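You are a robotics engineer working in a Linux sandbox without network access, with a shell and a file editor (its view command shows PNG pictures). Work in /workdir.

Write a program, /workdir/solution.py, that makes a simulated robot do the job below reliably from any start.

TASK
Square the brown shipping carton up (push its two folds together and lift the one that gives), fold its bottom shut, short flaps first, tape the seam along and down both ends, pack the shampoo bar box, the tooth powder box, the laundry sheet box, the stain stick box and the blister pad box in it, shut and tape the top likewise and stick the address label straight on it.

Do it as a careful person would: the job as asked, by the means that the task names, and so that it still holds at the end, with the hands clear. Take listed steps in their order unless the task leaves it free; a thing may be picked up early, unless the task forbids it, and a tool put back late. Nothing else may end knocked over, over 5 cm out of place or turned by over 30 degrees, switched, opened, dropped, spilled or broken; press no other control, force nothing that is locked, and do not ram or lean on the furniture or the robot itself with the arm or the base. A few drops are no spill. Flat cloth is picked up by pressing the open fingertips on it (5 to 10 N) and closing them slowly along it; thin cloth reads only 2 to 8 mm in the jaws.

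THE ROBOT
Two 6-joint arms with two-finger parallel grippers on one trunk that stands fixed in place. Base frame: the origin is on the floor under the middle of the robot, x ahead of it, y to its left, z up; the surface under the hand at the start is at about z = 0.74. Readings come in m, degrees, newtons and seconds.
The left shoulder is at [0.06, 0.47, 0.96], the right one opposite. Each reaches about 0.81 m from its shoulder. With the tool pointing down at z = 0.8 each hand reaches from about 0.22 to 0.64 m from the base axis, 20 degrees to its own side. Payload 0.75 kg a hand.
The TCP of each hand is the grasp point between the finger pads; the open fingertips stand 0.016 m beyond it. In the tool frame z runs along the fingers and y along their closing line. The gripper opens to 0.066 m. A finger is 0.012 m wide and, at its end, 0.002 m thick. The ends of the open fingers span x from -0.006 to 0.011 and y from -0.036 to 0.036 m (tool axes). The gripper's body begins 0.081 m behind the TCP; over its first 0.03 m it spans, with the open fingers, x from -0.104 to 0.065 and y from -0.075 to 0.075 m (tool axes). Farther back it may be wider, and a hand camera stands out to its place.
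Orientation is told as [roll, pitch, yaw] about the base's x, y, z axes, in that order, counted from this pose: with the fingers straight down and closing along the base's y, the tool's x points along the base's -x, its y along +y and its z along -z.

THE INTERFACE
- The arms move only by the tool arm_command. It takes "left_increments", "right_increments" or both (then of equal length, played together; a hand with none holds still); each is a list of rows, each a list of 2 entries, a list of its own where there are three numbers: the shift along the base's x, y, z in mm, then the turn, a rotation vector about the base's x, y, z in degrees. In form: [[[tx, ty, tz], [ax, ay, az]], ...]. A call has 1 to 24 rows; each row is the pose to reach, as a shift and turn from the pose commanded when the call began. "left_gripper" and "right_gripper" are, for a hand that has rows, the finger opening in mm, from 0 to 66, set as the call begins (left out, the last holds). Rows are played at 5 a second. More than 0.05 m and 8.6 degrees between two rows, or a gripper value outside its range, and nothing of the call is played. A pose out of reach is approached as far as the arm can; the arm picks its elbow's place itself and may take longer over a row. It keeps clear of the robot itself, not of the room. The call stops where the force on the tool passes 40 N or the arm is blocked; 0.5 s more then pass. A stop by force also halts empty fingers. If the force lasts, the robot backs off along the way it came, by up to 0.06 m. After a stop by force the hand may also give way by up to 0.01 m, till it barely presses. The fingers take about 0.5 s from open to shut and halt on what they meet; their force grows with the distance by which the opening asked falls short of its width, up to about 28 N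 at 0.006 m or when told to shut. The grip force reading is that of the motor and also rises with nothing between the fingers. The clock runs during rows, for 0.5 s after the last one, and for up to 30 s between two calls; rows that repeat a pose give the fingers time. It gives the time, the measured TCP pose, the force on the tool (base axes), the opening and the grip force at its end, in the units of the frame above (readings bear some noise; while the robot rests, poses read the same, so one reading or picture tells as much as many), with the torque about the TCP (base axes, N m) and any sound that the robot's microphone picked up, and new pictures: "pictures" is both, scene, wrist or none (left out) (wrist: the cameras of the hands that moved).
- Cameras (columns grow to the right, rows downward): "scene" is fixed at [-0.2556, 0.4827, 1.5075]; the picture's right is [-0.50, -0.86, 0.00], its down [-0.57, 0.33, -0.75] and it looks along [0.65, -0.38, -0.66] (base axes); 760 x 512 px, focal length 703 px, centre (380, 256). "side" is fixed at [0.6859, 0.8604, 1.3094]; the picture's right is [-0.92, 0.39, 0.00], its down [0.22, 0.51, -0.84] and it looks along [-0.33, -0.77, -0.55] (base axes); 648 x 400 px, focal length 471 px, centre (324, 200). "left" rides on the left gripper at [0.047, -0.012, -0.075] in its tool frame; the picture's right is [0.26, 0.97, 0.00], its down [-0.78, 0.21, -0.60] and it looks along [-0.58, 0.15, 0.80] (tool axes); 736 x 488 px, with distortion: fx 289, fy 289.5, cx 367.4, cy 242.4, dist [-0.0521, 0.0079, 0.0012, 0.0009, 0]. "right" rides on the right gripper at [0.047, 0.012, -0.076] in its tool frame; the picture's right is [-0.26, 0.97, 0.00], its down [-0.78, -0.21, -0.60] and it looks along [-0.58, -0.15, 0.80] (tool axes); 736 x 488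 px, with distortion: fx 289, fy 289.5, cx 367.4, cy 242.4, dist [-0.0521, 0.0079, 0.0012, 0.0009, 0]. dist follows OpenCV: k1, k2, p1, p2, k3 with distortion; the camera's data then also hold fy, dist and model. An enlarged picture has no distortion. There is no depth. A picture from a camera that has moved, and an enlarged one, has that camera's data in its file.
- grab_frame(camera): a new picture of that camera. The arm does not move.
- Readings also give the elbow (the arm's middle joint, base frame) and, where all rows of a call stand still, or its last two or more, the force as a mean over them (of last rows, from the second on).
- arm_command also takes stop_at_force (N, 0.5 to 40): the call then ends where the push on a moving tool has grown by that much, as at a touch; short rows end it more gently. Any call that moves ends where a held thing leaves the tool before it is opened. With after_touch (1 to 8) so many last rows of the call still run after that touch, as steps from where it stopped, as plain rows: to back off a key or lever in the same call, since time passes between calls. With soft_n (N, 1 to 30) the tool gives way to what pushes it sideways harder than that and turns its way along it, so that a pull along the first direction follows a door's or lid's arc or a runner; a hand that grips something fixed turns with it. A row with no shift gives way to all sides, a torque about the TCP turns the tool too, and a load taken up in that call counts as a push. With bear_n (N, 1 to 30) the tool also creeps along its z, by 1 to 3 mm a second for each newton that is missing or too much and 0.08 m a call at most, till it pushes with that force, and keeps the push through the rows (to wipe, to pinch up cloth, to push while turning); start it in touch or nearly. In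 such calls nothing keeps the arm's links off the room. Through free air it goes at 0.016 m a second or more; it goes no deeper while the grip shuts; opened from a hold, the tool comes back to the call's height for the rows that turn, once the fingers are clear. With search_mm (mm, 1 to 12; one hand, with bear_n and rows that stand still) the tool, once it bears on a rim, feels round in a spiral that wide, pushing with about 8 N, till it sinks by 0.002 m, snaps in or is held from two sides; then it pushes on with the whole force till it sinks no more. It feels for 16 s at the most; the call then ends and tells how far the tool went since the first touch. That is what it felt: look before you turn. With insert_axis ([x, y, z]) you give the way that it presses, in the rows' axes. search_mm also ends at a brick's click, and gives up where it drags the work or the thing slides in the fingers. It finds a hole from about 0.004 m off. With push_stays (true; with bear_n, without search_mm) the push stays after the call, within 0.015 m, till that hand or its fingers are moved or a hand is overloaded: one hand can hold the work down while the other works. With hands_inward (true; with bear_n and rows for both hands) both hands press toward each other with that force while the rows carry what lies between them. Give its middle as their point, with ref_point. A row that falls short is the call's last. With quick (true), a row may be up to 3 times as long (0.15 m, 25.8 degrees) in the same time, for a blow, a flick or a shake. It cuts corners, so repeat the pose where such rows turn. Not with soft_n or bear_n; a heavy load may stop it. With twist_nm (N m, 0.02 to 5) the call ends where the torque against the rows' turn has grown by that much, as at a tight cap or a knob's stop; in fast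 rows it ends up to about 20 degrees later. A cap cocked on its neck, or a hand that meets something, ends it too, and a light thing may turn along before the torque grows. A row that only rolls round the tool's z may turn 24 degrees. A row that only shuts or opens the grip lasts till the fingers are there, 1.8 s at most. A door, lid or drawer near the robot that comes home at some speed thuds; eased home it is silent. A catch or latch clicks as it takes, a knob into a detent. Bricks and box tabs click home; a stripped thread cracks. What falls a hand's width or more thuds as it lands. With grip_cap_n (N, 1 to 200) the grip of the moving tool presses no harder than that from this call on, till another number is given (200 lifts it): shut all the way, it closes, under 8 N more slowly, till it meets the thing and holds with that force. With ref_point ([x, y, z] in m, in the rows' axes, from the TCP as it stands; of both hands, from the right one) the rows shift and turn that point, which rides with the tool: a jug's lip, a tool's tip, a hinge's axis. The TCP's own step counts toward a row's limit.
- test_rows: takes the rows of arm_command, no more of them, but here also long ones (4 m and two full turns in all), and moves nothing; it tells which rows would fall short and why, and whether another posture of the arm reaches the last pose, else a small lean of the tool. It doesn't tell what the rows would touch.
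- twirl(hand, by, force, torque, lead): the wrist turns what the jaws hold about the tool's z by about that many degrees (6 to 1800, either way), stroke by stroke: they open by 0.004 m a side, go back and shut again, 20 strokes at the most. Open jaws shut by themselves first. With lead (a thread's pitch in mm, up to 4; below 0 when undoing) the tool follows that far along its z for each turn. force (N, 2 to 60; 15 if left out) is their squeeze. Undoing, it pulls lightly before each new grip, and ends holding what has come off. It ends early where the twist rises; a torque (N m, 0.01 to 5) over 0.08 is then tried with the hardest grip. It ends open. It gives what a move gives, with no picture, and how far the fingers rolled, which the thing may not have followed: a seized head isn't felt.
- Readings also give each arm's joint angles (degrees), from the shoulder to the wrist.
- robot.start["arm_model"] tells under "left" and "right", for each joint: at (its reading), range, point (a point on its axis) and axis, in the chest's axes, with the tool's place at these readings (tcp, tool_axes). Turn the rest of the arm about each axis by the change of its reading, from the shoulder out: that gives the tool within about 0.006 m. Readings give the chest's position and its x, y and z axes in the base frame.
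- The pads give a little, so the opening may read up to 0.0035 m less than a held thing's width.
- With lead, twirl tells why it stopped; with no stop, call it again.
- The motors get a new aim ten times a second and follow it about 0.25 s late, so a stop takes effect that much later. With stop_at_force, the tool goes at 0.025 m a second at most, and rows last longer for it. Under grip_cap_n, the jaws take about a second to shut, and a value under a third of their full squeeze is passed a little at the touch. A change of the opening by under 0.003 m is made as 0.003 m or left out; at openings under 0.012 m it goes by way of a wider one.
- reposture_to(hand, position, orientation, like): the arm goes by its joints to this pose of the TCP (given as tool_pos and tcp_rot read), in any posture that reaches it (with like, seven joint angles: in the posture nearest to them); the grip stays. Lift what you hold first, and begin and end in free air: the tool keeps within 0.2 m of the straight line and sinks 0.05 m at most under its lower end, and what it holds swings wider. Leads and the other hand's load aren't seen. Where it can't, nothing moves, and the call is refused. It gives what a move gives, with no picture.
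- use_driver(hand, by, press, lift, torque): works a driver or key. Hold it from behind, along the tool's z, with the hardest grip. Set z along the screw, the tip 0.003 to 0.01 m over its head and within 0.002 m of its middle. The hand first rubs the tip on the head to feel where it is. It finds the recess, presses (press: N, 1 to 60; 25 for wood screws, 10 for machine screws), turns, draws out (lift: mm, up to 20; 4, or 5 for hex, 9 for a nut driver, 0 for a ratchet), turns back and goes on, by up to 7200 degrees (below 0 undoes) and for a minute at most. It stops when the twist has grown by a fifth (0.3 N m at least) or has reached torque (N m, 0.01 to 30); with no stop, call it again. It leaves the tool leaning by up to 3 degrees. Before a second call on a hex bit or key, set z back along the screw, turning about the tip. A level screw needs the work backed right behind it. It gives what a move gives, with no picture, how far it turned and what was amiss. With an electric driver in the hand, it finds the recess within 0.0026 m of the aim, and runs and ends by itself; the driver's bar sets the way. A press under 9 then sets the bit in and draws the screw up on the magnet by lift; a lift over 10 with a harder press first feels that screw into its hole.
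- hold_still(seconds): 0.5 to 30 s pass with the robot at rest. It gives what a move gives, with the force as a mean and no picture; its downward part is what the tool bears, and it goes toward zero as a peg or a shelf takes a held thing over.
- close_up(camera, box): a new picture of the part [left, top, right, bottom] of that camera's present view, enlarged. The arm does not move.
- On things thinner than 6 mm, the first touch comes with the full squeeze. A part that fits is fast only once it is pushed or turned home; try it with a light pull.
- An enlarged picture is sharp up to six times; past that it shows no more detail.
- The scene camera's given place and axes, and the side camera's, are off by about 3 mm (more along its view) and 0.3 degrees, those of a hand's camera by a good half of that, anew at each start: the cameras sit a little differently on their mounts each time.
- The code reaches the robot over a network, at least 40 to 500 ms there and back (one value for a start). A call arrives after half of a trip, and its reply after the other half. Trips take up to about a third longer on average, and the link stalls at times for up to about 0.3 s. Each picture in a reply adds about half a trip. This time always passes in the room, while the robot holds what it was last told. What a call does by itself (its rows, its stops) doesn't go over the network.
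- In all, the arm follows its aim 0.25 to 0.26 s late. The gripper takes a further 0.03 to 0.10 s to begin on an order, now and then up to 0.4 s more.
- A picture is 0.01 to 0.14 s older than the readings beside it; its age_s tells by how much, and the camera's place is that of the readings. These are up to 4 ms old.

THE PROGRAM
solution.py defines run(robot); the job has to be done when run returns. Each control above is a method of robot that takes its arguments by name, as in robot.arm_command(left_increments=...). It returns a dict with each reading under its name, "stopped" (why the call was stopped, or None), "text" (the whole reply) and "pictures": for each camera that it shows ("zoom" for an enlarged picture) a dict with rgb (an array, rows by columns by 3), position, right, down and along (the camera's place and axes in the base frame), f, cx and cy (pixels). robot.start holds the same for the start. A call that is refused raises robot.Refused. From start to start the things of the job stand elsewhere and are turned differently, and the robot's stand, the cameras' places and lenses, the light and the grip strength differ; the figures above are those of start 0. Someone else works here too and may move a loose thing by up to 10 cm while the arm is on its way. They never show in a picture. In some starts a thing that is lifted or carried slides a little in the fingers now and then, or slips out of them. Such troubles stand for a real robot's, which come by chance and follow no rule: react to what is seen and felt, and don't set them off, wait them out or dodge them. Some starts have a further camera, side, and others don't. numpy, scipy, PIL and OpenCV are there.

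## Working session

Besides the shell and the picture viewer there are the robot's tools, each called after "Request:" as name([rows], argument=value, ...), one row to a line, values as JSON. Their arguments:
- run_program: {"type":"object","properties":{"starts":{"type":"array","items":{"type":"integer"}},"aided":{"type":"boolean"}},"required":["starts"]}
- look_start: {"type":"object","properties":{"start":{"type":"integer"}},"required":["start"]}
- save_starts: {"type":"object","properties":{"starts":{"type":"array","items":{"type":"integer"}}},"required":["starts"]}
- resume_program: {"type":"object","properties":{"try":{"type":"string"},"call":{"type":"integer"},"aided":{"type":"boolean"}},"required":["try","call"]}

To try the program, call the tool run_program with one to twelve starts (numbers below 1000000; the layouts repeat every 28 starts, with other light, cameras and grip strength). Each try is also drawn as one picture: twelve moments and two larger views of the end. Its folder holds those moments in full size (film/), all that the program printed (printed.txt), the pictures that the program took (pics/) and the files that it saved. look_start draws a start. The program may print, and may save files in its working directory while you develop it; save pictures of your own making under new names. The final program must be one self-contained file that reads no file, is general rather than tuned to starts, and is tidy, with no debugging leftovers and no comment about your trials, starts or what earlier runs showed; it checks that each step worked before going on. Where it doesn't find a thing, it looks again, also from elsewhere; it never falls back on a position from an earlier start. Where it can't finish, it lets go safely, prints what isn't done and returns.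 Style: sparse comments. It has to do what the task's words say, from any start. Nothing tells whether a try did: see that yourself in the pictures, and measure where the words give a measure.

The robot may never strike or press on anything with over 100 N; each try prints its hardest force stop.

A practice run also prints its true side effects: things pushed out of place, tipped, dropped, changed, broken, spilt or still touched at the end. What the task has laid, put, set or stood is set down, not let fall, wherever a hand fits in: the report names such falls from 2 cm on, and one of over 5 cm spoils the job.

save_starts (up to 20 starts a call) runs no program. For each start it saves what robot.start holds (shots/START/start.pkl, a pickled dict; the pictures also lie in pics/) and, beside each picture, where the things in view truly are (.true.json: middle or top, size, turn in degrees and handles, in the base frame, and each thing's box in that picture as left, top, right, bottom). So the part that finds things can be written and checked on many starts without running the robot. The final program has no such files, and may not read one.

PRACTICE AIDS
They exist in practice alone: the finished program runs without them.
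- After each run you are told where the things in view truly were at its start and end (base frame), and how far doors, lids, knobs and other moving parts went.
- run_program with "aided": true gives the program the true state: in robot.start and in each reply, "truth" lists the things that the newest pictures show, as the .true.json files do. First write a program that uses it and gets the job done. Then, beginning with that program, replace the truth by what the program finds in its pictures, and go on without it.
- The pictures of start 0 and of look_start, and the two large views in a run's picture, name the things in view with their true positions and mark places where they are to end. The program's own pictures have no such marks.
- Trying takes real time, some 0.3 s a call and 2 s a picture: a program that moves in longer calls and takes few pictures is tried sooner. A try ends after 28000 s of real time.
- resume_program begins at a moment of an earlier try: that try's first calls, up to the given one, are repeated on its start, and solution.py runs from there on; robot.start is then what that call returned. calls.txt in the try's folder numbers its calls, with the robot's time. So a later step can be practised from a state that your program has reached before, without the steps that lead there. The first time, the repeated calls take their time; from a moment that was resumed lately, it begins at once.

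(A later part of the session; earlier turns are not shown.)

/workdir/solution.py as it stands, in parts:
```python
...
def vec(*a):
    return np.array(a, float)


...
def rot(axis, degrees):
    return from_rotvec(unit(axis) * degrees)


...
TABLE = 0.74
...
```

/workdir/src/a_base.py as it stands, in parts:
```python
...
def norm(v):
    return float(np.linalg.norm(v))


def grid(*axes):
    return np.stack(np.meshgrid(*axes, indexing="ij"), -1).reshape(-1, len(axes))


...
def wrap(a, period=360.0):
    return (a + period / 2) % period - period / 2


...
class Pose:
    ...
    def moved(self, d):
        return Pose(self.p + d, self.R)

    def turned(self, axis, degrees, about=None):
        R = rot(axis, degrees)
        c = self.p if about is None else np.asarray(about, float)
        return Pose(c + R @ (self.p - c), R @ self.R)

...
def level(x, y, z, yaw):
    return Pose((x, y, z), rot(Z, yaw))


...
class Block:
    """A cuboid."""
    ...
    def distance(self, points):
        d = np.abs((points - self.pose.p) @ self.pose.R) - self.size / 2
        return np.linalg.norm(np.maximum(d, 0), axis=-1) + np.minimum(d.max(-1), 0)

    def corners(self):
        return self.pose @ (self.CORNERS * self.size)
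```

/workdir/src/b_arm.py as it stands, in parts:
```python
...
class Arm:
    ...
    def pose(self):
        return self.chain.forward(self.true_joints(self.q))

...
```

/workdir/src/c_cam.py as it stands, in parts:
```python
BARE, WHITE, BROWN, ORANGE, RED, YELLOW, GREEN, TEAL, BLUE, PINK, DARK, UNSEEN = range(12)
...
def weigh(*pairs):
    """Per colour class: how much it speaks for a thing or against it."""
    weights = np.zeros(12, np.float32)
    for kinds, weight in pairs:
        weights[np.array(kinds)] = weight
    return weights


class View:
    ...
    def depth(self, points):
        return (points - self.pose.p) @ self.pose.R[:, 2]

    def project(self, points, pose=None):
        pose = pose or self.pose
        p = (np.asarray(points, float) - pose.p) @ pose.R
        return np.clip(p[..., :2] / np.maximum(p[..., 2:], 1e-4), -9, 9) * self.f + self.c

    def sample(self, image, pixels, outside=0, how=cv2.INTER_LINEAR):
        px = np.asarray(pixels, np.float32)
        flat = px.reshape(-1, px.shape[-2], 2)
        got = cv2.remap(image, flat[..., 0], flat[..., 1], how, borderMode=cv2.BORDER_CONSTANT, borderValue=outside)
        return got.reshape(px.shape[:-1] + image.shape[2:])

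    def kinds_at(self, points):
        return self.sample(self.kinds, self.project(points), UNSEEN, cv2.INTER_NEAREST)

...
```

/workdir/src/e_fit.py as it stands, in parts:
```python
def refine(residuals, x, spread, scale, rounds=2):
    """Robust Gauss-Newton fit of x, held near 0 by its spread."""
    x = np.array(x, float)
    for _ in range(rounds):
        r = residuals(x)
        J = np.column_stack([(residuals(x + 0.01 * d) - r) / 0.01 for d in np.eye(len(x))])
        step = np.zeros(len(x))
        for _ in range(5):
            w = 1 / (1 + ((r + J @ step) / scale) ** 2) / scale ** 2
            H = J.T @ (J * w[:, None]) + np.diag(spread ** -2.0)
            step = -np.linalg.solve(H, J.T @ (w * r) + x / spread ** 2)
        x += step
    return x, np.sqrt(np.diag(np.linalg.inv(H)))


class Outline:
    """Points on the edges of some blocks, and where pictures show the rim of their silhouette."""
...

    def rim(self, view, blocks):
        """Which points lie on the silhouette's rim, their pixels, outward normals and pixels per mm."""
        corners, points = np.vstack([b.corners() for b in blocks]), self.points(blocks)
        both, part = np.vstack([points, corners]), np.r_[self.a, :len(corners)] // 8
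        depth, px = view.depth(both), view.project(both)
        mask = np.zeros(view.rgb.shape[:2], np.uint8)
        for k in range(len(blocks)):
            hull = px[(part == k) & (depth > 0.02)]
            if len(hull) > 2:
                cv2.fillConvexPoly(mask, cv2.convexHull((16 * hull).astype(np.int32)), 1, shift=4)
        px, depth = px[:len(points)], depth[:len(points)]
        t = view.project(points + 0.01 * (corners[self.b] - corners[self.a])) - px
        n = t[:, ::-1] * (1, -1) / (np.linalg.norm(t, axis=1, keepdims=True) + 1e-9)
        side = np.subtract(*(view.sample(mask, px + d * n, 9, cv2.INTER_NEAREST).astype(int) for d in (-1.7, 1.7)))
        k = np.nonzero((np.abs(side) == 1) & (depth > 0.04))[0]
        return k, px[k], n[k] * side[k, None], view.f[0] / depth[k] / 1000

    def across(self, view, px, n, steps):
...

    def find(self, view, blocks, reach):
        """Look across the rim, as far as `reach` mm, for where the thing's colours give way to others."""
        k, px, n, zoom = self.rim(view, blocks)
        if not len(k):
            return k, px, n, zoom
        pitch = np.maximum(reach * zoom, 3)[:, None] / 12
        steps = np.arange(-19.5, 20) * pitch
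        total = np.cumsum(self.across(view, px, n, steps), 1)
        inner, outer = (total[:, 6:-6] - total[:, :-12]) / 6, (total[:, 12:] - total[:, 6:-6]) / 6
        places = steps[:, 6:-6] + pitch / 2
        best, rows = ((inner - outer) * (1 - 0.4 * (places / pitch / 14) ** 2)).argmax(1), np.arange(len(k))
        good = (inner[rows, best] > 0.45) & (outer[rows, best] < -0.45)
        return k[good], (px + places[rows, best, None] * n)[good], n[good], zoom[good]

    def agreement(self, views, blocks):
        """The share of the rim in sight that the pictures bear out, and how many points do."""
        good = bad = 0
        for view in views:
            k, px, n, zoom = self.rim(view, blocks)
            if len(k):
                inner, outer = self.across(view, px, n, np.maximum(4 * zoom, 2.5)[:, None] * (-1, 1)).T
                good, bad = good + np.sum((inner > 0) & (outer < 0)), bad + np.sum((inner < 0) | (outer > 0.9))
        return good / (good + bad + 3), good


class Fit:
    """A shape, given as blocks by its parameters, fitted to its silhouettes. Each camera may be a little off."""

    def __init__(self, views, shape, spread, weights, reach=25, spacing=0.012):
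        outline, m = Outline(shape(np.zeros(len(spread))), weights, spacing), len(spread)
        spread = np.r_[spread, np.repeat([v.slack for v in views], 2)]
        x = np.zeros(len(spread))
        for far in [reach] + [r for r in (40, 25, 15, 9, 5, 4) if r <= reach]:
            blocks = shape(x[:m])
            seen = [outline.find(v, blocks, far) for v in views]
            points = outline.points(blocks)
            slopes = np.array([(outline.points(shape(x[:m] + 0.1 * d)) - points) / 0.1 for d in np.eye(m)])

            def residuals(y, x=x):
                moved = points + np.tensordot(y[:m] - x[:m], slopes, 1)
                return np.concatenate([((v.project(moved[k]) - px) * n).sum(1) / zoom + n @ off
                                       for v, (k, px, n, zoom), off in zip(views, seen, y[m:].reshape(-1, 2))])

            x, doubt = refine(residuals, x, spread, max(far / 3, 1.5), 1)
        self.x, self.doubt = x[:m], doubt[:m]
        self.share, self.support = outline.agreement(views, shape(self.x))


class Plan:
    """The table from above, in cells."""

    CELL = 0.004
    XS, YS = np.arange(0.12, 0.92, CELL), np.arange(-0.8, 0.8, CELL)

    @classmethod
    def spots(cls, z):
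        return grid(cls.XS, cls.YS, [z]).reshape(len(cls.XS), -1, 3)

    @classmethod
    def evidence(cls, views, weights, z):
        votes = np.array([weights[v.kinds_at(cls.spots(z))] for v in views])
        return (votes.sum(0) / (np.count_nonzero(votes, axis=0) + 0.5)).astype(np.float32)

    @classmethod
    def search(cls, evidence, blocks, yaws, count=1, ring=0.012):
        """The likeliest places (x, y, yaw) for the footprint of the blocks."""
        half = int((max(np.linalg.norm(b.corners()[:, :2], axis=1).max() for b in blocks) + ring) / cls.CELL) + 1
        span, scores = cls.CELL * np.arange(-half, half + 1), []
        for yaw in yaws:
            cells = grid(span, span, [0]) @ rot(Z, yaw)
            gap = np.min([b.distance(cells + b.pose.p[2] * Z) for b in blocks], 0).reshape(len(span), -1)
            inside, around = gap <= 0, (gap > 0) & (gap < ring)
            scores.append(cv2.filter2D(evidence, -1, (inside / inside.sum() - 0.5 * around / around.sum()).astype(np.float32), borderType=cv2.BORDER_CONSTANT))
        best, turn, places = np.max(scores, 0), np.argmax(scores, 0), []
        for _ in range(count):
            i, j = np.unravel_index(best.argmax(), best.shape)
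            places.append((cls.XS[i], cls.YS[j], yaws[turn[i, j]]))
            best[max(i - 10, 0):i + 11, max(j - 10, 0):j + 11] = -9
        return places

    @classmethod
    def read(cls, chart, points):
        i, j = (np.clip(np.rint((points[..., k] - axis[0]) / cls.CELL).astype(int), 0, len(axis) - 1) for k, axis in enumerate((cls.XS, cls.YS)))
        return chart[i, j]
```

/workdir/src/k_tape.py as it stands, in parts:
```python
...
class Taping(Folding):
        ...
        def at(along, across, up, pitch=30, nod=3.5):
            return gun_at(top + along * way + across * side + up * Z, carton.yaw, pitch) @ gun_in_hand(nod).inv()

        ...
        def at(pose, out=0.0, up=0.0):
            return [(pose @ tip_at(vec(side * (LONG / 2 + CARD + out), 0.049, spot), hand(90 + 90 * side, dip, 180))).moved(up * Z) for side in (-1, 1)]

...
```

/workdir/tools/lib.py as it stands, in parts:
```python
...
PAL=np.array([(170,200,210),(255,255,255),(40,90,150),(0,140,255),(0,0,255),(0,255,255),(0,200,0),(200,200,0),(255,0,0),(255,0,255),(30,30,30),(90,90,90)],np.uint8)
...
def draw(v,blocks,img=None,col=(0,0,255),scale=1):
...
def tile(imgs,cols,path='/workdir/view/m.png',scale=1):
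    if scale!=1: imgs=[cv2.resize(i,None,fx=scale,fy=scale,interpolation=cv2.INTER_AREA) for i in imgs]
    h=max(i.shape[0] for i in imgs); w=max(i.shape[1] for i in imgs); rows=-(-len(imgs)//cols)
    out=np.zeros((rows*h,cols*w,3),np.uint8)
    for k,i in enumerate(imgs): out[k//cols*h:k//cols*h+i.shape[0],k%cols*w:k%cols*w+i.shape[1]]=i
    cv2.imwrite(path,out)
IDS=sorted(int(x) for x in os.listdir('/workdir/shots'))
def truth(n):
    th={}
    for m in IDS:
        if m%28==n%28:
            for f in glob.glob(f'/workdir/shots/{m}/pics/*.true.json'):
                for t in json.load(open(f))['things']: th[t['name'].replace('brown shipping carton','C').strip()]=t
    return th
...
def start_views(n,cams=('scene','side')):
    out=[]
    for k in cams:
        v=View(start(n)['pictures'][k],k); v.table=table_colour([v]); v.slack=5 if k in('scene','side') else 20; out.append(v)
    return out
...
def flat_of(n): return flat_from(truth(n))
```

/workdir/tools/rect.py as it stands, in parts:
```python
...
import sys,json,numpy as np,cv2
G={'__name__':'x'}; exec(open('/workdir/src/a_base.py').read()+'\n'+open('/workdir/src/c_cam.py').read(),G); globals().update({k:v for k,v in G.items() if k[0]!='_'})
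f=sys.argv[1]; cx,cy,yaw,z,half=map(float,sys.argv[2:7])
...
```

View /workdir/view/m.png

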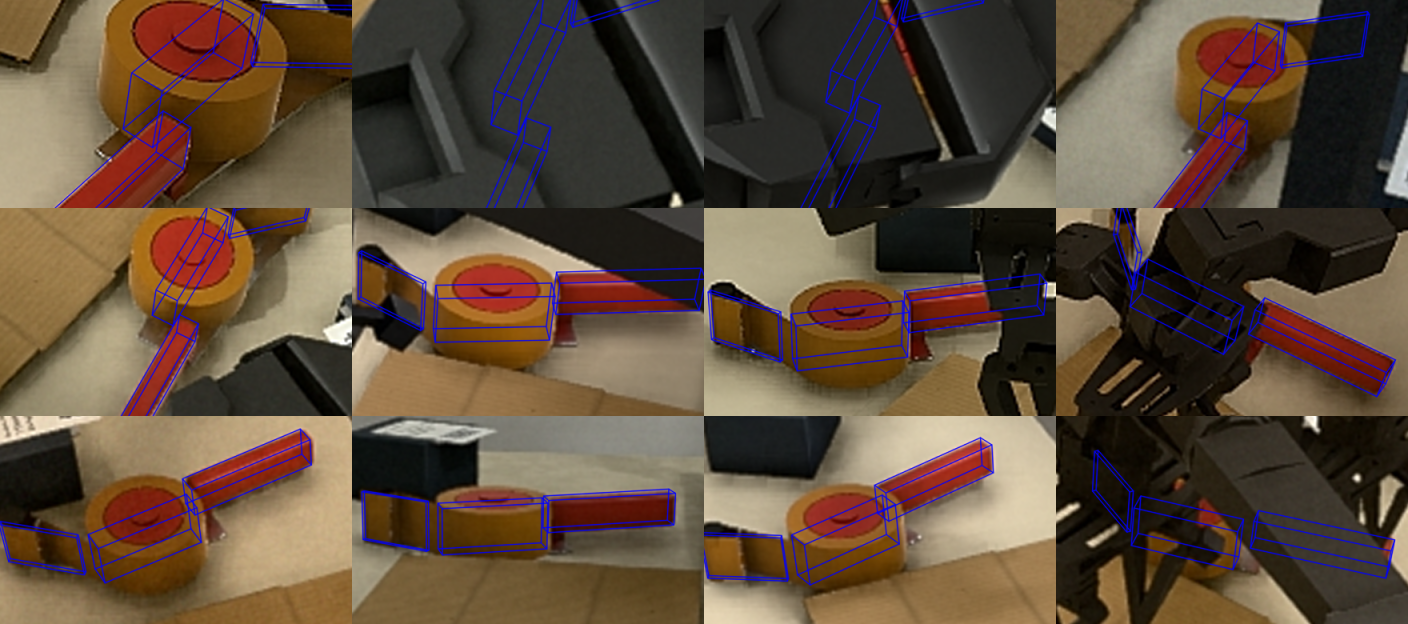

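```bash
cd /workdir; cat > src/f_things.py <<'E'
LONG, SHORT, CARD = 0.24, 0.17, 0.0035
HALF_LONG, HALF_SHORT, FLAP, HALF = 0.051, 0.047, 0.086, 0.1366
TOP = HALF_LONG + CARD
FRONT, RIGHT, BACK, LEFT = range(4)
FLAT = Block((0, 0, 0.0062), (LONG + SHORT + 0.002, 2 * HALF - 0.002, 0.0085))
BOXES = {"shampoo bar": (GREEN, (0.07, 0.05, 0.034)), "tooth powder": (TEAL, (0.07, 0.045, 0.036)), "laundry sheet": (BLUE, (0.1, 0.052, 0.03)),
         "stain stick": (YELLOW, (0.095, 0.034, 0.032)), "blister pad": (PINK, (0.08, 0.048, 0.026))}
GUN_LEVEL, LABEL_LEVEL = TABLE + 0.029, TABLE + 0.075
GUN = [Block((-0.0885, -0.016, 0.003), (0.13, 0.02, 0.032)), Block(level(0.1227, -0.026, 0.003, -44.6), (0.075, 0.004, 0.048))]
GUN += [Block(level(0.0356, 0.012, 0.003, a), (0.101, 0.02, 0.046)) for a in np.arange(0, 180, 22.5)]
LABEL = Block((0, 0, 0), (0.114, 0.076, 0.0004))
FEEDER = Block((0.026, 0, -0.038), (0.118, 0.12, 0.075))
CARDBOARD = weigh(([BROWN], 1), ([ORANGE], 0.8), ([BARE, WHITE], -1), ([GREEN, TEAL, BLUE, PINK], -0.7))


def nudged(pose, x):
    return Pose(pose.p + vec(x[0], x[1], 0) / 1000, rot(Z, x[2]) @ pose.R)


def place(views, blocks, weights, guess, reach=25, spacing=0.01):
    """Slide and turn a thing on the table till it fits the pictures."""
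    fit = Fit(views, lambda x: [b.at(nudged(guess, x)) for b in blocks], vec(40, 40, 25), weights, reach, spacing)
    fit.pose = nudged(guess, fit.x)
    return fit


def best_of(fits, share=0.5, support=12):
    """The first of the fits that is plainly right, else the best one that will do."""
    best = None
    for fit in fits:
        if fit.share > share and fit.support >= support and fit.doubt[:2].max() < 9 and (not best or fit.share > best.share):
            best = fit
            if fit.share > 0.85:
                break
    return best


def find_flat(views):
    """The flat carton's middle, its x toward the fold that gives. That is the end farther from the slots of the upper face."""
    places = Plan.search(Plan.evidence(views, CARDBOARD, TABLE + 0.01), [FLAT], np.arange(-150, 30, 5))
    fit = best_of(place(views, [FLAT], CARDBOARD, level(x, y, TABLE, yaw), 40, 0.015) for x, y, yaw in places)
    if fit:
        def slots(pose):
            dips = []
            for v in views:
                spots = pose @ grid(-0.035 + np.linspace(-0.012, 0.012, 25), np.r_[-0.12:-0.06:8j, 0.06:0.12:8j], [0.012]).reshape(25, -1, 3)
                light, card = v.sample(v.logs[..., 0], v.project(spots)), (v.kinds_at(spots) == BROWN)[[0, 1, -2, -1]].all(0)
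                dips += list((np.median(light, 0) - light.min(0))[card])
            return np.median(dips) if len(dips) > 3 else np.nan

        other = fit.pose.turned(Z, 180)
        return other if slots(other) > 1.5 * slots(fit.pose) + 0.05 else fit.pose


def find_box(views, name, near=None, mask=1):
    """A box as it lies: a block whose x is the longer side of its footprint."""
    colour, (a, b, c) = BOXES[name]
    weights = weigh(([colour], 1), ([WHITE], 0.7 if colour == BLUE else 0.3), ([BARE], -1), ([BROWN], -0.7))
    if colour == BLUE:
        weights[PINK] = 0.6

    def fitted(size, x, y, yaw):
        fit = place(views, [Block((0, 0, 0), size)], weights, level(x, y, TABLE + size[2] / 2, yaw), 15, 0.006)
        fit.block, fit.share = Block(fit.pose, size), fit.share - 0.08 * (size[2] != c)
        inner = np.concatenate([v.kinds_at(fit.pose @ (grid(*[np.linspace(-0.48, 0.48, 6)] * 3) * size)) for v in views])
        fit.share *= np.mean(inner[inner < DARK] == colour) > 0.08 if np.any(inner < DARK) else 0
        return fit

    def tries():
        if near:
            yield fitted(near.size, *near.pose.p[:2], near.pose.yaw)
        own = cv2.GaussianBlur(Plan.evidence(views, weigh((range(DARK), -0.01), ([colour], 1)), TABLE + c), (0, 0), 5)
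        evidence = np.where(own * mask > 0.25 * (own * mask).max(), Plan.evidence(views, weights, TABLE + c), np.float32(-1))
        for size in ((a, b, c), (a, c, b), (b, c, a)):
            for spot in Plan.search(evidence, [Block((0, 0, 0), size)], np.arange(0, 180, 15), 2 if size[2] == c else 1):
                yield fitted(size, *spot)

    fit = best_of(tries())
    return fit and fit.block


def find_gun(views, near=None):
    weights = weigh(([RED, ORANGE], 1), ([PINK], 0.5), ([BARE, WHITE], -1), ([BROWN], -0.7))

    def tries():
        if near:
            yield place(views, GUN, weights, near, 15)
        for x, y, yaw in Plan.search(Plan.evidence(views, weights, GUN_LEVEL + 0.015), GUN, np.arange(-180, 180, 10), 2):
            yield place(views, GUN, weights, level(x, y, GUN_LEVEL, yaw))

    fit = best_of(tries(), 0.45, 20)
    return fit and fit.pose


def find_label(views, near=None):
    """The label's middle, its x pointing from the free end into the dark feeder."""
    paper, housing = weigh(([WHITE], 1), ([DARK], -1), ([BARE], -0.7)), weigh(([DARK], 1), ([BARE], -1), ([WHITE], 0.2))

    def fitted(guess):
        fit = place(views, [LABEL], paper, guess, 15, 0.006)
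        around = fit.pose @ np.vstack([grid(np.linspace(-0.015, 0.07, 8), (-0.049, 0.049), [0]), grid([0.071], np.linspace(-0.04, 0.04, 8), [0])])
        kinds = np.concatenate([v.kinds_at(around) for v in views])
        fit.share *= np.sum(kinds == DARK) > 0.75 * np.sum(kinds != UNSEEN)
        return fit

    def tries():
        if near:
            yield fitted(near)
        white = cv2.dilate(Plan.evidence(views, weigh((range(DARK), -0.3), ([WHITE], 1)), LABEL_LEVEL), np.ones((3, 3)))
        dark = cv2.GaussianBlur(Plan.evidence(views, housing, LABEL_LEVEL), (0, 0), 14)
        for x, y, yaw in Plan.search(np.where(dark > -0.3, white, np.float32(-0.3)), [LABEL], np.arange(-90, 90, 10), 3):
            for turn in (0, 180):
                yield fitted(level(x, y, LABEL_LEVEL, yaw + turn))

    fit = best_of(tries(), 0.45)
    return fit and fit.pose


def find_edge(views):
    """The table's front edge: a frame on it whose x points onto the table."""
    spots, steps = Plan.spots(TABLE), 0
    for v in views:
        logs, bare = v.sample(v.logs, v.project(spots)), v.kinds_at(spots) == BARE
        step = np.linalg.norm(np.roll(logs, -1, 0) - np.roll(logs, 1, 0), axis=2)
        steps += np.clip(step - 0.06, 0, 0.25) * np.roll(bare, -2, 0) * np.roll(bare, -5, 0) * (np.roll(logs[..., 1], 2, 0) > 3.6)
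    line = grid([0], np.arange(-0.55, 0.55, 0.008), [0])
    return max((level(x, 0, TABLE, yaw) for x in np.arange(0.14, 0.4, 0.004) for yaw in range(-12, 13)), key=lambda e: Plan.read(steps, e @ line).sum())
E
cat > tools/t_find.py <<'E'
exec(open('/workdir/tools/lib.py').read())
def err(P,t,yaw=0,period=360):
    if P is None: return ' none '
    if t is None: return '  ?   '
    d=norm((P.p-t['centre'])[:2])*1000; a=wrap(P.yaw-t['yaw']-yaw,period)
    return ('%3d/%-3d'%(d,abs(a)))+('!' if d>15 or abs(a)>7 else '')
for n in [int(a) for a in sys.argv[1:]] or IDS:
    V=start_views(n); T=truth(n); t0=time.time(); F=flat_of(n)
    out=[err(find_flat(V),dict(centre=F@vec(0.085,0,0),yaw=F.yaw))]
    for k in BOXES:
        b=find_box(V,k); out.append(err(b and b.pose,T.get(k+' box'),0,180)+('S' if b and b.size[2]!=BOXES[k][1][2] else ''))
    out+=[err(find_gun(V),T.get('red tape gun')),err(find_label(V),T.get('address label'),90)]
    e=find_edge(V); print(n,n%28,*out,'edge %.3f %d'%(e.p[0],e.yaw),'%.0fs'%(time.time()-t0),flush=True)
E
UPTO=f timeout 560 python tools/t_find.py
```

```text
0 0   4/0     2/0     2/0     4/0     3/0    14/0  S   ?     none  edge 0.224 0 2s
1 1   2/0    16/88 !S   3/1    none    4/4  S   1/0     ?     none  edge 0.228 0 2s
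2 2  none    3/0     5/0     9/1     3/0     3/0     4/1    none  edge 0.228 0 2s
3 3   4/0     5/0     6/0    46/88 !S  32/1  !   7/0     ?     none  edge 0.260 0 2s
4 4  none    7/0     6/0    none   10/0     4/2     ?     none  edge 0.260 0 1s
5 5  11/0     5/0    none    7/0     2/0     8/0  S  none   none  edge 0.212 0 2s
6 6   5/0     1/0     6/7  !  none    3/0     1/0     ?     none  edge 0.208 0 2s
7 7   5/0     2/0    10/1    11/0     1/0     2/0     ?     none  edge 0.192 0 2s
8 8   5/0     0/0     5/0     6/3     1/2     0/0     ?     none  edge 0.220 -1 2s
9 9   5/0     4/0     4/1    none   none    4/0     ?     none  edge 0.300 0 2s
10 10   6/0     6/0     3/0    13/0  S  none    4/0     5/0    none  edge 0.256 0 2s
11 11  14/0     3/0     1/0     5/0     5/1     2/0     3/0    none  edge 0.308 0 2s
12 12   2/0     9/0     8/1     2/1     8/1     3/1     ?     12/0   edge 0.308 0 2s
13 13  none    9/0     5/1     6/0     6/1     5/0     4/0    none  edge 0.252 0 2s
14 14   3/0     6/0     5/1     4/1     9/1     8/0    14/0    none  edge 0.176 -1 2s
15 15   2/0     6/0     6/0    none    2/0  S  10/0     ?     none  edge 0.256 0 2s
16 16   8/0     5/0     5/1    11/0     4/0     3/1     8/1    none  edge 0.216 0 2s
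17 17  15/0  !   6/0     8/0    12/0    none    8/0     ?     32/89 ! edge 0.236 0 2s
18 18   4/0     3/0     4/1     1/2     6/1     1/0     ?     none  edge 0.208 0 1s
19 19   0/0    none   none    2/0     6/0     2/0     ?     none  edge 0.356 0 2s
20 20  15/0  !   9/64 !   6/2     3/0    11/0     4/0     ?     none  edge 0.220 0 2s
21 21  none    5/0     3/0     3/0     7/0    none    ?     none  edge 0.308 0 2s
22 22   5/0     5/0     4/0    none    8/0     3/0     ?     none  edge 0.256 0 2s
23 23   2/0     3/0     4/0     9/2     2/0     5/0     0/0    none  edge 0.208 0 2s
24 24   6/1     3/2     4/1     8/1  S   4/0     3/0    none   13/3   edge 0.228 0 2s
25 25   2/1     2/1     3/0    none   none    1/1    none   none  edge 0.256 0 2s
26 26   7/0     6/0     4/0     8/0     7/0     3/0     ?     none  edge 0.248 0 2s
27 27  none    8/0    10/0    14/1    none   none   13/1    none  edge 0.224 0 2s
28 0   5/1     7/0     6/4    none    4/0     4/0     ?     none  edge 0.220 0 2s
57 1   6/0    13/0    14/0  S  12/15 !S   5/2     4/0     ?     none  edge 0.232 0 2s
86 2   5/0     6/0     5/2  S   7/0  S   6/0     5/0     7/0    11/0   edge 0.220 0 2s
115 3   6/0     1/0     1/0    82/13 !   1/0     0/0     ?     none  edge 0.260 0 2s
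144 4   9/0     5/0    none    5/1     4/0     4/0     ?     none  edge 0.256 0 2s
173 5   8/0     2/1     1/0    32/87 !S   9/0     3/0     ?     none  edge 0.208 0 2s
202 6  none    2/0     0/0     3/0     1/2     0/0     ?     none  edge 0.224 0 2s
231 7   4/1     4/0     2/1    18/0  !   2/0     2/0    none   none  edge 0.172 0 2s
260 8   3/1     2/0     2/0     7/0     4/1     1/0    none   none  edge 0.224 0 2s
289 9  11/0    none    7/0    12/0    none    6/0     ?     none  edge 0.300 0 2s
318 10   3/0     3/0     4/1    11/0     2/0     5/0     1/0    none  edge 0.256 0 2s
347 11   4/0    none    9/0    10/0     3/0     8/0    70/135!  none  edge 0.304 0 2s
376 12   7/0     7/0     3/2     4/0     3/0     5/0    none   none  edge 0.308 0 2s
405 13  10/0    none    2/0    none    2/0     3/0     2/0    none  edge 0.248 0 2s
434 14   1/0     3/1     2/0     1/1     4/0     2/0    none   none  edge 0.176 0 2s
463 15   3/0     5/0     2/0     4/0     5/1  S   2/0     ?     none  edge 0.260 0 1s
492 16   3/0    none    3/0    11/0  S   3/0     6/0     7/0    32/90 ! edge 0.240 1 2s
521 17   4/0     1/0     4/2     7/1     1/0     1/0     ?     none  edge 0.224 0 2s
550 18  11/1     5/0     4/0     4/0    none    2/0     ?     none  edge 0.228 0 2s
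579 19   3/0    11/0     6/0    13/1     4/1    12/0     ?     none  edge 0.364 0 2s
```

```bash
cd /workdir; python - <<'E'
p='src/e_fit.py'; s=open(p).read()
s=s.replace('def rim(self, view, blocks):','def rim(self, view, blocks, off):').replace('''        return k, px[k], n[k] * side[k, None], view.f[0] / depth[k] / 1000
''','''        zoom = view.f[0] / depth[k] / 1000
        return k, px[k] + zoom[:, None] * off, n[k] * side[k, None], zoom
''').replace('def find(self, view, blocks, reach):','def find(self, view, blocks, off, reach):').replace('''        k, px, n, zoom = self.rim(view, blocks)
        if not len(k):''','''        k, px, n, zoom = self.rim(view, blocks, off)
        if not len(k):''').replace('def agreement(self, views, blocks):','def agreement(self, views, blocks, offs):').replace('''        for view in views:
            k, px, n, zoom = self.rim(view, blocks)''','''        for view, off in zip(views, offs):
            k, px, n, zoom = self.rim(view, blocks, off)''').replace('outline.find(v, blocks, far) for v in views]','outline.find(v, blocks, off, far) for v, off in zip(views, x[m:].reshape(-1, 2))]').replace('outline.agreement(views, shape(self.x))','outline.agreement(views, shape(self.x), self.offs)').replace('self.x, self.doubt = x[:m], doubt[:m]','self.x, self.doubt, self.offs = x[:m], doubt[:m], x[m:].reshape(-1, 2)')
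open(p,'w').write(s)
E
cat > /tmp/t.py <<'E'
exec(open('/workdir/tools/lib.py').read())
ims=[]
paper=weigh(([WHITE],1),([DARK],-1),([BARE],-0.7))
for n in(9,7,8,22,25,20):
    V=start_views(n); t=truth(n)['address label']; L=level(*t['centre'],t['yaw']+90)
    f=place(V,[LABEL],paper,L,15,0.006); print(n,f.x,f.share,f.support,f.doubt)
    for v in V:
        u,r=(v.project(L.p)*3).astype(int)
        for im in(draw(v,[LABEL.at(L),FEEDER.at(L)],scale=3),cv2.resize(PAL[v.kinds],None,fx=3,fy=3)): ims.append(np.pad(im,((200,200),(200,200),(0,0)))[r+100:r+300,u+80:u+320])
tile([i for i in ims if i.size],8,scale=0.8)
E
UPTO=f python /tmp/t.py
```

```text
9 [-25.41  -9.95  -0.48] 0.9034749034749034 234 [3.54 3.37 0.31]
7 [-10.45  -4.18   0.1 ] 0.7732793522267206 191 [3.71 4.25 0.37]
8 [  0.77 -13.01  -0.26] 0.8467741935483871 210 [3.73 3.33 0.31]
22 [ -0.1  -13.9    0.39] 0.7272727272727273 184 [3.65 2.91 0.27]
25 [ 8.99 -5.03  0.39] 0.639344262295082 156 [3.49 2.99 0.3 ]
20 [-7.1 42.4 -1.2] 0.6779661016949152 160 [3.77 7.26 0.59]
```

View /workdir/view/m.png

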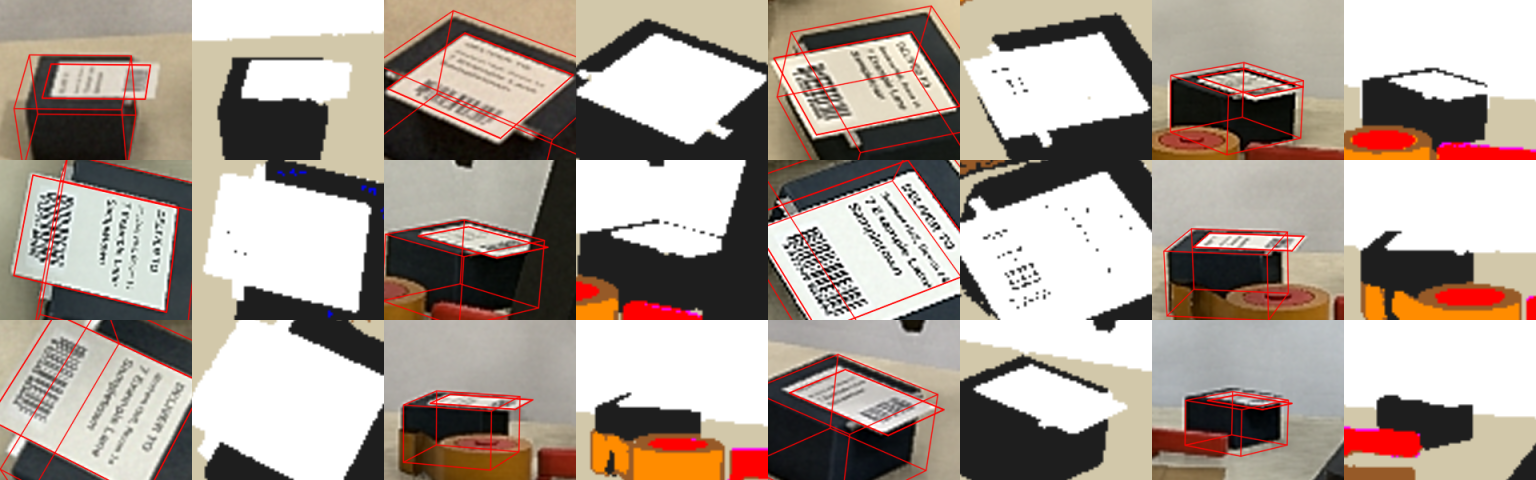

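```bash
cd /workdir; cat > /tmp/t.py <<'E'
exec(open('/workdir/tools/lib.py').read())
ims=[]
paper=weigh(([WHITE],1),([DARK],-1),([BARE],-0.7))
for n in(9,20):
    V=start_views(n); t=truth(n)['address label']; L=level(*t['centre'],t['yaw']+90)
    f=place(V,[LABEL],paper,L,15,0.006); print(n,f.x,f.offs)
    for v in V:
        g=place([v],[LABEL],paper,L,15,0.006); print(v.pose.p,g.x,g.offs)
        o=Outline([LABEL],paper,0.006); k,px,nn,z=o.find(v,[LABEL.at(L)],vec(0,0),15)
        im=draw(v,[LABEL.at(L)],img=cv2.resize(PAL[v.kinds],None,fx=5,fy=5,interpolation=0),scale=5); draw(v,[LABEL.at(f.pose)],im,(255,0,0),5)
        for p in px: cv2.circle(im,tuple(((p+.5)*5).astype(int).tolist()),2,(0,180,0),-1)
        u,r=(v.project(L.p)*5).astype(int); ims.append(np.pad(im,((200,200),(200,200),(0,0)))[r+70:r+330,u+10:u+390])
tile(ims,4)
E
UPTO=f python /tmp/t.py
```

```text
9 [-25.41  -9.95  -0.48] [[-15.89   1.87]
 [ -2.69 -12.18]]
[0.5  0.89 1.54] [-7.98 37.98  0.29] [[  0.18 -20.66]]
[-0.24 -0.62  1.25] [-43.43 -13.11  -0.07] [[ -0.3 -20.5]]
20 [-7.1 42.4 -1.2] [[ -2.46 -21.08]
 [  2.21 -11.25]]
[0.14 0.85 1.39] [-6.71 49.74 -0.6 ] [[ -0.2  -23.97]]
[-0.07  1.68  1.19] [  3.03 -12.34  -4.47] [[ 0.02 -1.08]]
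```

View /workdir/view/m.png

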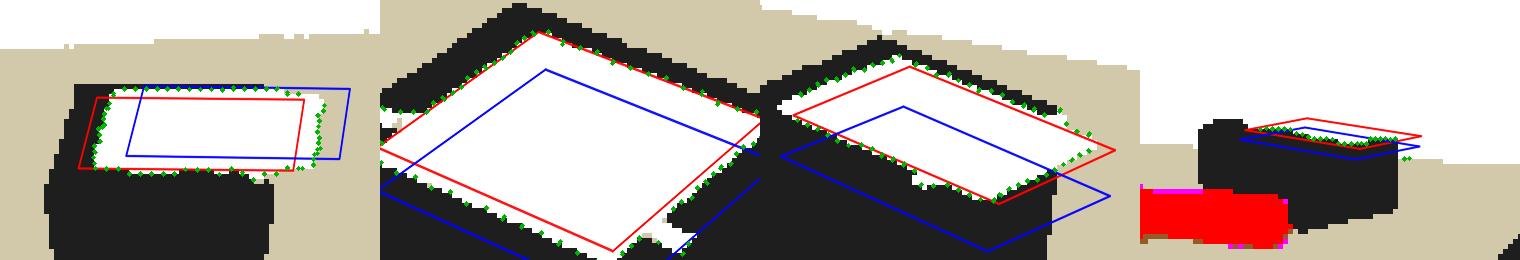

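```bash
cd /workdir; python - <<'E'
p='src/e_fit.py'; s=open(p).read()
s=s.replace('def refine(residuals, x, spread, scale, rounds=2):','def refine(residuals, x, spread, scale, rounds=2, worth=1):').replace('w = 1 / (1 +','w = worth / (1 +')
s=s.replace('''        return k, px[k] + zoom[:, None] * off, n[k] * side[k, None], zoom
''','''        n = n[k] * side[k, None]
        return k, px[k] + zoom[:, None] * off[:2] + n * off[2], n, zoom
''').replace('''np.repeat([v.slack for v in views], 2)]''','''np.ravel([(v.slack, v.slack, 0.7) for v in views])]''').replace('reshape(-1, 2)','reshape(-1, 3)')
s=s.replace('''[((v.project(moved[k]) - px) * n).sum(1) / zoom + n @ off
''','''[(((v.project(moved[k]) - px) * n).sum(1) + off[2]) / zoom + n @ off[:2]
''').replace('''            x, doubt = refine(residuals, x, spread, max(far / 3, 1.5), 1)''','''            worth = np.concatenate([np.minimum(zoom, 1) * 15 / (len(k) + 30) for k, px, n, zoom in seen])
            x, doubt = refine(residuals, x, spread, max(far / 3, 1.5), 1, worth)''').replace('Each camera may be a little off.','Each picture may be a little off and its colours may bleed.')
open(p,'w').write(s)
E
UPTO=f timeout 560 python tools/t_find.py | awk 'NR<=28'
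```

```text
0 0   4/0     0/0     0/0     2/0     0/0     3/0     ?      1/0   edge 0.224 0 2s
1 1   3/0     2/0     2/0    none    0/2  S   2/0     ?     none  edge 0.228 0 2s
2 2   5/1     3/0     3/0     5/0     4/0     3/0     9/0    none  edge 0.228 0 1s
3 3   5/0     6/0     5/0     6/0    none    6/0     ?     none  edge 0.260 0 2s
4 4   7/0     7/0     7/1     8/1     8/1     6/1     ?     none  edge 0.260 0 2s
5 5   3/0     3/0    none    2/0     4/0     3/0    none    5/0   edge 0.212 0 2s
6 6   7/0     4/0     6/0     3/0     4/0     3/0     ?     none  edge 0.208 0 1s
7 7   3/0     2/0     6/0     4/0     1/0     2/0     ?     none  edge 0.192 0 2s
8 8   1/0     1/0     3/0     3/4     2/2     0/0     ?     none  edge 0.220 -1 2s
9 9   9/0     6/0     5/2    none   none    7/0     ?     none  edge 0.300 0 2s
10 10   7/0     4/0     5/0     3/0    none    5/0     7/0    none  edge 0.256 0 1s
11 11   5/0     3/0     2/0     2/0     2/1     3/0     4/1    none  edge 0.308 0 2s
12 12   9/0     7/0     8/0     7/0     9/0     7/0     ?     14/0   edge 0.308 0 2s
13 13   1/0     4/0     5/0     6/8  !   3/0     4/0     4/0    none  edge 0.252 0 2s
14 14  10/0     7/0     6/1     7/1     6/1     7/0    10/0    none  edge 0.176 -1 2s
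15 15   2/0     2/1     2/0     4/0     2/0     2/0    none   none  edge 0.256 0 2s
16 16   4/0     4/0     4/1     5/0     5/0     3/0    14/1    none  edge 0.216 0 1s
17 17  12/0     7/0     8/0     9/0     8/0    10/0    none   32/89 ! edge 0.236 0 2s
18 18   5/0     3/0     4/1     2/1     3/0     2/0     ?     none  edge 0.208 0 2s
19 19   1/0     1/1     1/0     1/0     2/0     1/0     ?     none  edge 0.356 0 2s
20 20  10/0    13/75 !   8/4     6/7  !   5/0     7/0     ?     none  edge 0.220 0 2s
21 21   6/0     5/0     5/0     2/0     4/0    none   none   none  edge 0.308 0 2s
22 22  12/0     8/0     2/0    none    6/0     6/0     ?     none  edge 0.256 0 2s
23 23   3/0     2/0     2/0     5/2     2/0     3/0     3/0     5/0   edge 0.208 0 2s
24 24   3/0     2/0     3/1     3/0     3/1     3/0    12/0     4/0   edge 0.228 0 1s
25 25   5/1     2/2     2/1    33/77 !  none    2/1     ?     none  edge 0.256 0 1s
26 26   4/0     4/0     4/0     5/0     3/0     3/0     ?     none  edge 0.248 0 1s
27 27  10/0     8/0     6/0    10/0    42/2  !   7/0    25/0  !  none  edge 0.224 0 1s
```

```bash
cd /workdir; cat > /tmp/t.py <<'E'
exec(open('/workdir/tools/lib.py').read())
ims=[]
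paper,housing=weigh(([WHITE],1),([DARK],-1),([BARE],-0.7)),weigh(([DARK],1),([BARE],-1),([WHITE],0.2))
for n in(9,7,8,22,25,20):
    V=start_views(n); t=truth(n)['address label']; L=level(*t['centre'],t['yaw']+90)
    f=place(V,[LABEL],paper,L,15,0.006)
    around=f.pose@np.vstack([grid(np.linspace(-0.015,0.07,8),(-0.049,0.049),[0]),grid([0.071],np.linspace(-0.04,0.04,8),[0])])
    print(n,f.x,'%.2f'%f.share,f.doubt,[np.mean(v.kinds_at(around)==DARK).round(2) for v in V])
    white=cv2.dilate(Plan.evidence(V,weigh((range(DARK),-0.3),([WHITE],1)),LABEL_LEVEL),np.ones((3,3)))
    dark=cv2.GaussianBlur(Plan.evidence(V,housing,LABEL_LEVEL),(0,0),14)
    print(np.round(Plan.search(np.where(dark>-0.3,white,np.float32(-0.3)),[LABEL],np.arange(-90,90,10),3),2).tolist(),L.p)
    ims+=[cv2.cvtColor((127+127*e[::-1,::-1]).astype(np.uint8),8) for e in(white,dark)]
tile(ims,4)
E
UPTO=f python /tmp/t.py
```

```text
9 [-8.84 -2.12 -0.27] 0.96 [4.53 4.17 1.2 ] [np.float64(1.0), np.float64(1.0)]
[[0.5, -0.45, 80.0], [0.56, -0.46, 80.0], [0.83, -0.22, 60.0]] [ 0.54 -0.46  0.81]
7 [-1.7   1.62  0.05] 0.73 [4.57 4.72 1.45] [np.float64(1.0), np.float64(0.08)]
[[0.76, -0.21, -40.0], [0.77, 0.12, -60.0], [0.88, 0.24, -90.0]] [ 0.44 -0.46  0.81]
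8 [-0.09  1.37 -0.33] 0.72 [4.08 4.5  1.22] [np.float64(0.88), np.float64(0.5)]
[[0.47, -0.4, -20.0], [0.83, -0.08, 40.0], [0.88, 0.38, -90.0]] [ 0.47 -0.41  0.81]
22 [-0.35 -7.35  0.26] 0.72 [4.23 4.59 1.04] [np.float64(1.0), np.float64(0.38)]
[[0.85, -0.2, -90.0], [0.56, -0.46, 0.0], [0.16, -0.74, -90.0]] [ 0.56 -0.48  0.81]
25 [-0.98 -0.01  0.18] 0.67 [5.1  4.61 1.16] [np.float64(1.0), np.float64(0.38)]
[[0.85, -0.11, -60.0], [0.85, -0.06, -90.0], [0.54, -0.38, -70.0]] [ 0.56 -0.38  0.81]
20 [ 6.41 -4.35 -0.78] 0.73 [ 4.94 10.47  2.66] [np.float64(1.0), np.float64(0.42)]
[[0.83, -0.14, -60.0], [0.81, 0.04, -60.0], [0.86, 0.74, -90.0]] [ 0.39 -0.39  0.81]
```

```bash
cd /workdir; python - <<'E'
p='src/e_fit.py'; s=open(p).read()
a=s.index('    @classmethod\n    def evidence'); b=s.index('        best, turn, places')
s=s[:a]+'''    @classmethod
    def evidence(cls, views, weights, z):
        """What the pictures say of each cell at that height. Steep views count most."""
        spots = cls.spots(z)
        votes = np.array([weights[v.kinds_at(spots)] for v in views])
        say = np.array([v.steepness(spots) ** 2 for v in views]) * (votes != 0)
        return ((votes * say).sum(0) / (say.sum(0) + 0.15)).astype(np.float32)

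    @classmethod
    def search(cls, evidence, blocks, yaws, count=1, setting=None):
        """The likeliest places (x, y, yaw) for the footprint of the blocks, which stands out from its setting."""
        half = int((max(np.linalg.norm(b.corners()[:, :2], axis=1).max() for b in blocks + [setting or blocks[0]]) + 0.012) / cls.CELL) + 1
        span, scores = cls.CELL * np.arange(-half, half + 1), []
        for yaw in yaws:
            cells = grid(span, span, [0]) @ rot(Z, yaw)
            gap = lambda b: b.distance(cells + b.pose.p[2] * Z).reshape(len(span), -1)
            off = np.min([gap(b) for b in blocks], 0)
            inside, around = off <= 0, (off > 0) & (gap(setting) < 0 if setting else off < 0.012)
            kernel = inside / inside.sum() - (1 if setting else 0.5) * around / around.sum()
            scores.append(cv2.filter2D(evidence, -1, kernel.astype(np.float32), borderType=cv2.BORDER_CONSTANT))
'''+s[b:]
open(p,'w').write(s)
p='src/c_cam.py'; s=open(p).read()
s=s.replace('''    def project(self''','''    def steepness(self, points):
        d = self.pose.p - points
        return np.maximum(d[..., 2], 0) / np.linalg.norm(d, axis=-1)

    def project(self''')
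open(p,'w').write(s)
p='src/f_things.py'; s=open(p).read()
a=s.index('    paper, housing'); b=s.index('def find_edge')
s=s[:a]+'''    def fitted(guess):
        steep = [v for v in views if v.steepness(guess.p) > 0.4] or views
        fit = place(steep, [LABEL], weigh(([WHITE], 1), ([DARK], -1), ([BARE], -0.7)), guess, 15, 0.006)
        rim = np.vstack([grid(np.linspace(-0.015, 0.07, 8), (-0.05, 0.05), [0]), grid([0.072], np.linspace(-0.04, 0.04, 8), [0])])
        around = np.concatenate([v.kinds_at(fit.pose @ rim) for v in steep])
        fit.share *= np.sum(around == DARK) > 0.7 * np.sum(around != UNSEEN)
        return fit

    def tries():
        if near:
            yield fitted(near)
        evidence = Plan.evidence(views, weigh((range(DARK), 0.2), ([WHITE], 1), ([DARK], -1)), LABEL_LEVEL)
        for x, y, yaw in Plan.search(evidence, [LABEL], np.arange(-180, 180, 10), 4, FEEDER):
            yield fitted(level(x, y, LABEL_LEVEL, yaw))

    fit = best_of(tries(), 0.55)
    return fit and fit.pose


'''+s[b:]
open(p,'w').write(s)
E
UPTO=f timeout 560 python tools/t_find.py | cut -c1-90 | awk 'NR>20'
```

```text
20 20  10/0    13/75 !   6/2    none    5/0     6/0     ?     none  edge 0.220 0 2s
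21 21   6/0     5/0     5/0    16/7  !S   4/0    none    ?     none  edge 0.308 0 2s
22 22  12/0     7/1     2/0    none    6/0     6/0     ?      8/0   edge 0.256 0 2s
23 23   3/0     2/0     2/0     4/0    none    3/0     3/0     6/0   edge 0.208 0 2s
24 24   3/0     2/0     3/1     3/0     3/1     3/0    12/0    none  edge 0.228 0 2s
25 25   5/1     1/0     1/0     2/0    none    2/1     ?      2/0   edge 0.256 0 1s
26 26   4/0     4/0     4/0     8/4     3/0     3/0     ?      5/0   edge 0.248 0 2s
27 27  10/0     8/0     6/0    10/0     9/0     8/0    25/0  !  none  edge 0.224 0 2s
28 0   6/1     4/0     4/0    none    5/1     3/0     ?      6/0   edge 0.220 0 2s
57 1   5/0     5/0     4/0    none    4/1     4/0     ?     none  edge 0.232 0 2s
86 2   6/0     5/0     5/0     4/0     6/0     5/0     4/0    none  edge 0.220 0 2s
115 3   3/0     1/0     1/1    none    0/0     2/0     ?      0/0   edge 0.260 0 2s
144 4   5/0     3/0     5/0     4/0     4/0     4/0     ?      5/0   edge 0.256 0 2s
173 5   5/0     3/1     2/0     3/0    none    6/0     ?     17/0  ! edge 0.208 0 2s
202 6   6/0    none    2/0     1/0     1/0     2/0     ?      1/0   edge 0.224 0 2s
231 7   3/0     3/0    none   none    3/1     3/0     ?     none  edge 0.172 0 2s
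260 8   2/1     1/0     2/0     3/0     1/1     2/0     ?     none  edge 0.224 0 2s
289 9   5/0    10/1  S   4/0     7/0     7/0     5/0     ?      8/0   edge 0.300 0 2s
318 10   3/0     5/0     4/0     5/0     5/0     5/0    13/0    none  edge 0.256 0 2s
347 11   4/0     3/0     3/0    36/89 !   3/0     3/0    none   none  edge 0.304 0 2s
376 12   4/0     4/0     4/1    71/34 !   4/0     5/0     ?      1/0   edge 0.308 0 2s
405 13   4/0     1/0     2/0    none    2/0     2/0     6/0     8/179! edge 0.248 0 2s
434 14   7/0     2/0     2/1     1/0     3/0     3/0    none   none  edge 0.176 0 2s
463 15   5/0     4/0     4/0     7/0     4/0     4/0     ?      4/0   edge 0.260 0 2s
492 16   6/0    none    2/0     1/0     3/0     3/0     3/0     8/0   edge 0.240 1 2s
521 17   7/0     1/0     2/0     2/0     2/0     1/0     ?      1/0   edge 0.224 0 2s
550 18   8/1    none   none    4/0     7/1     3/0     ?    763/134! edge 0.228 0 2s
579 19   7/0     6/0     5/1    none    6/0     6/0     ?     17/0  ! edge 0.364 0 2s
```

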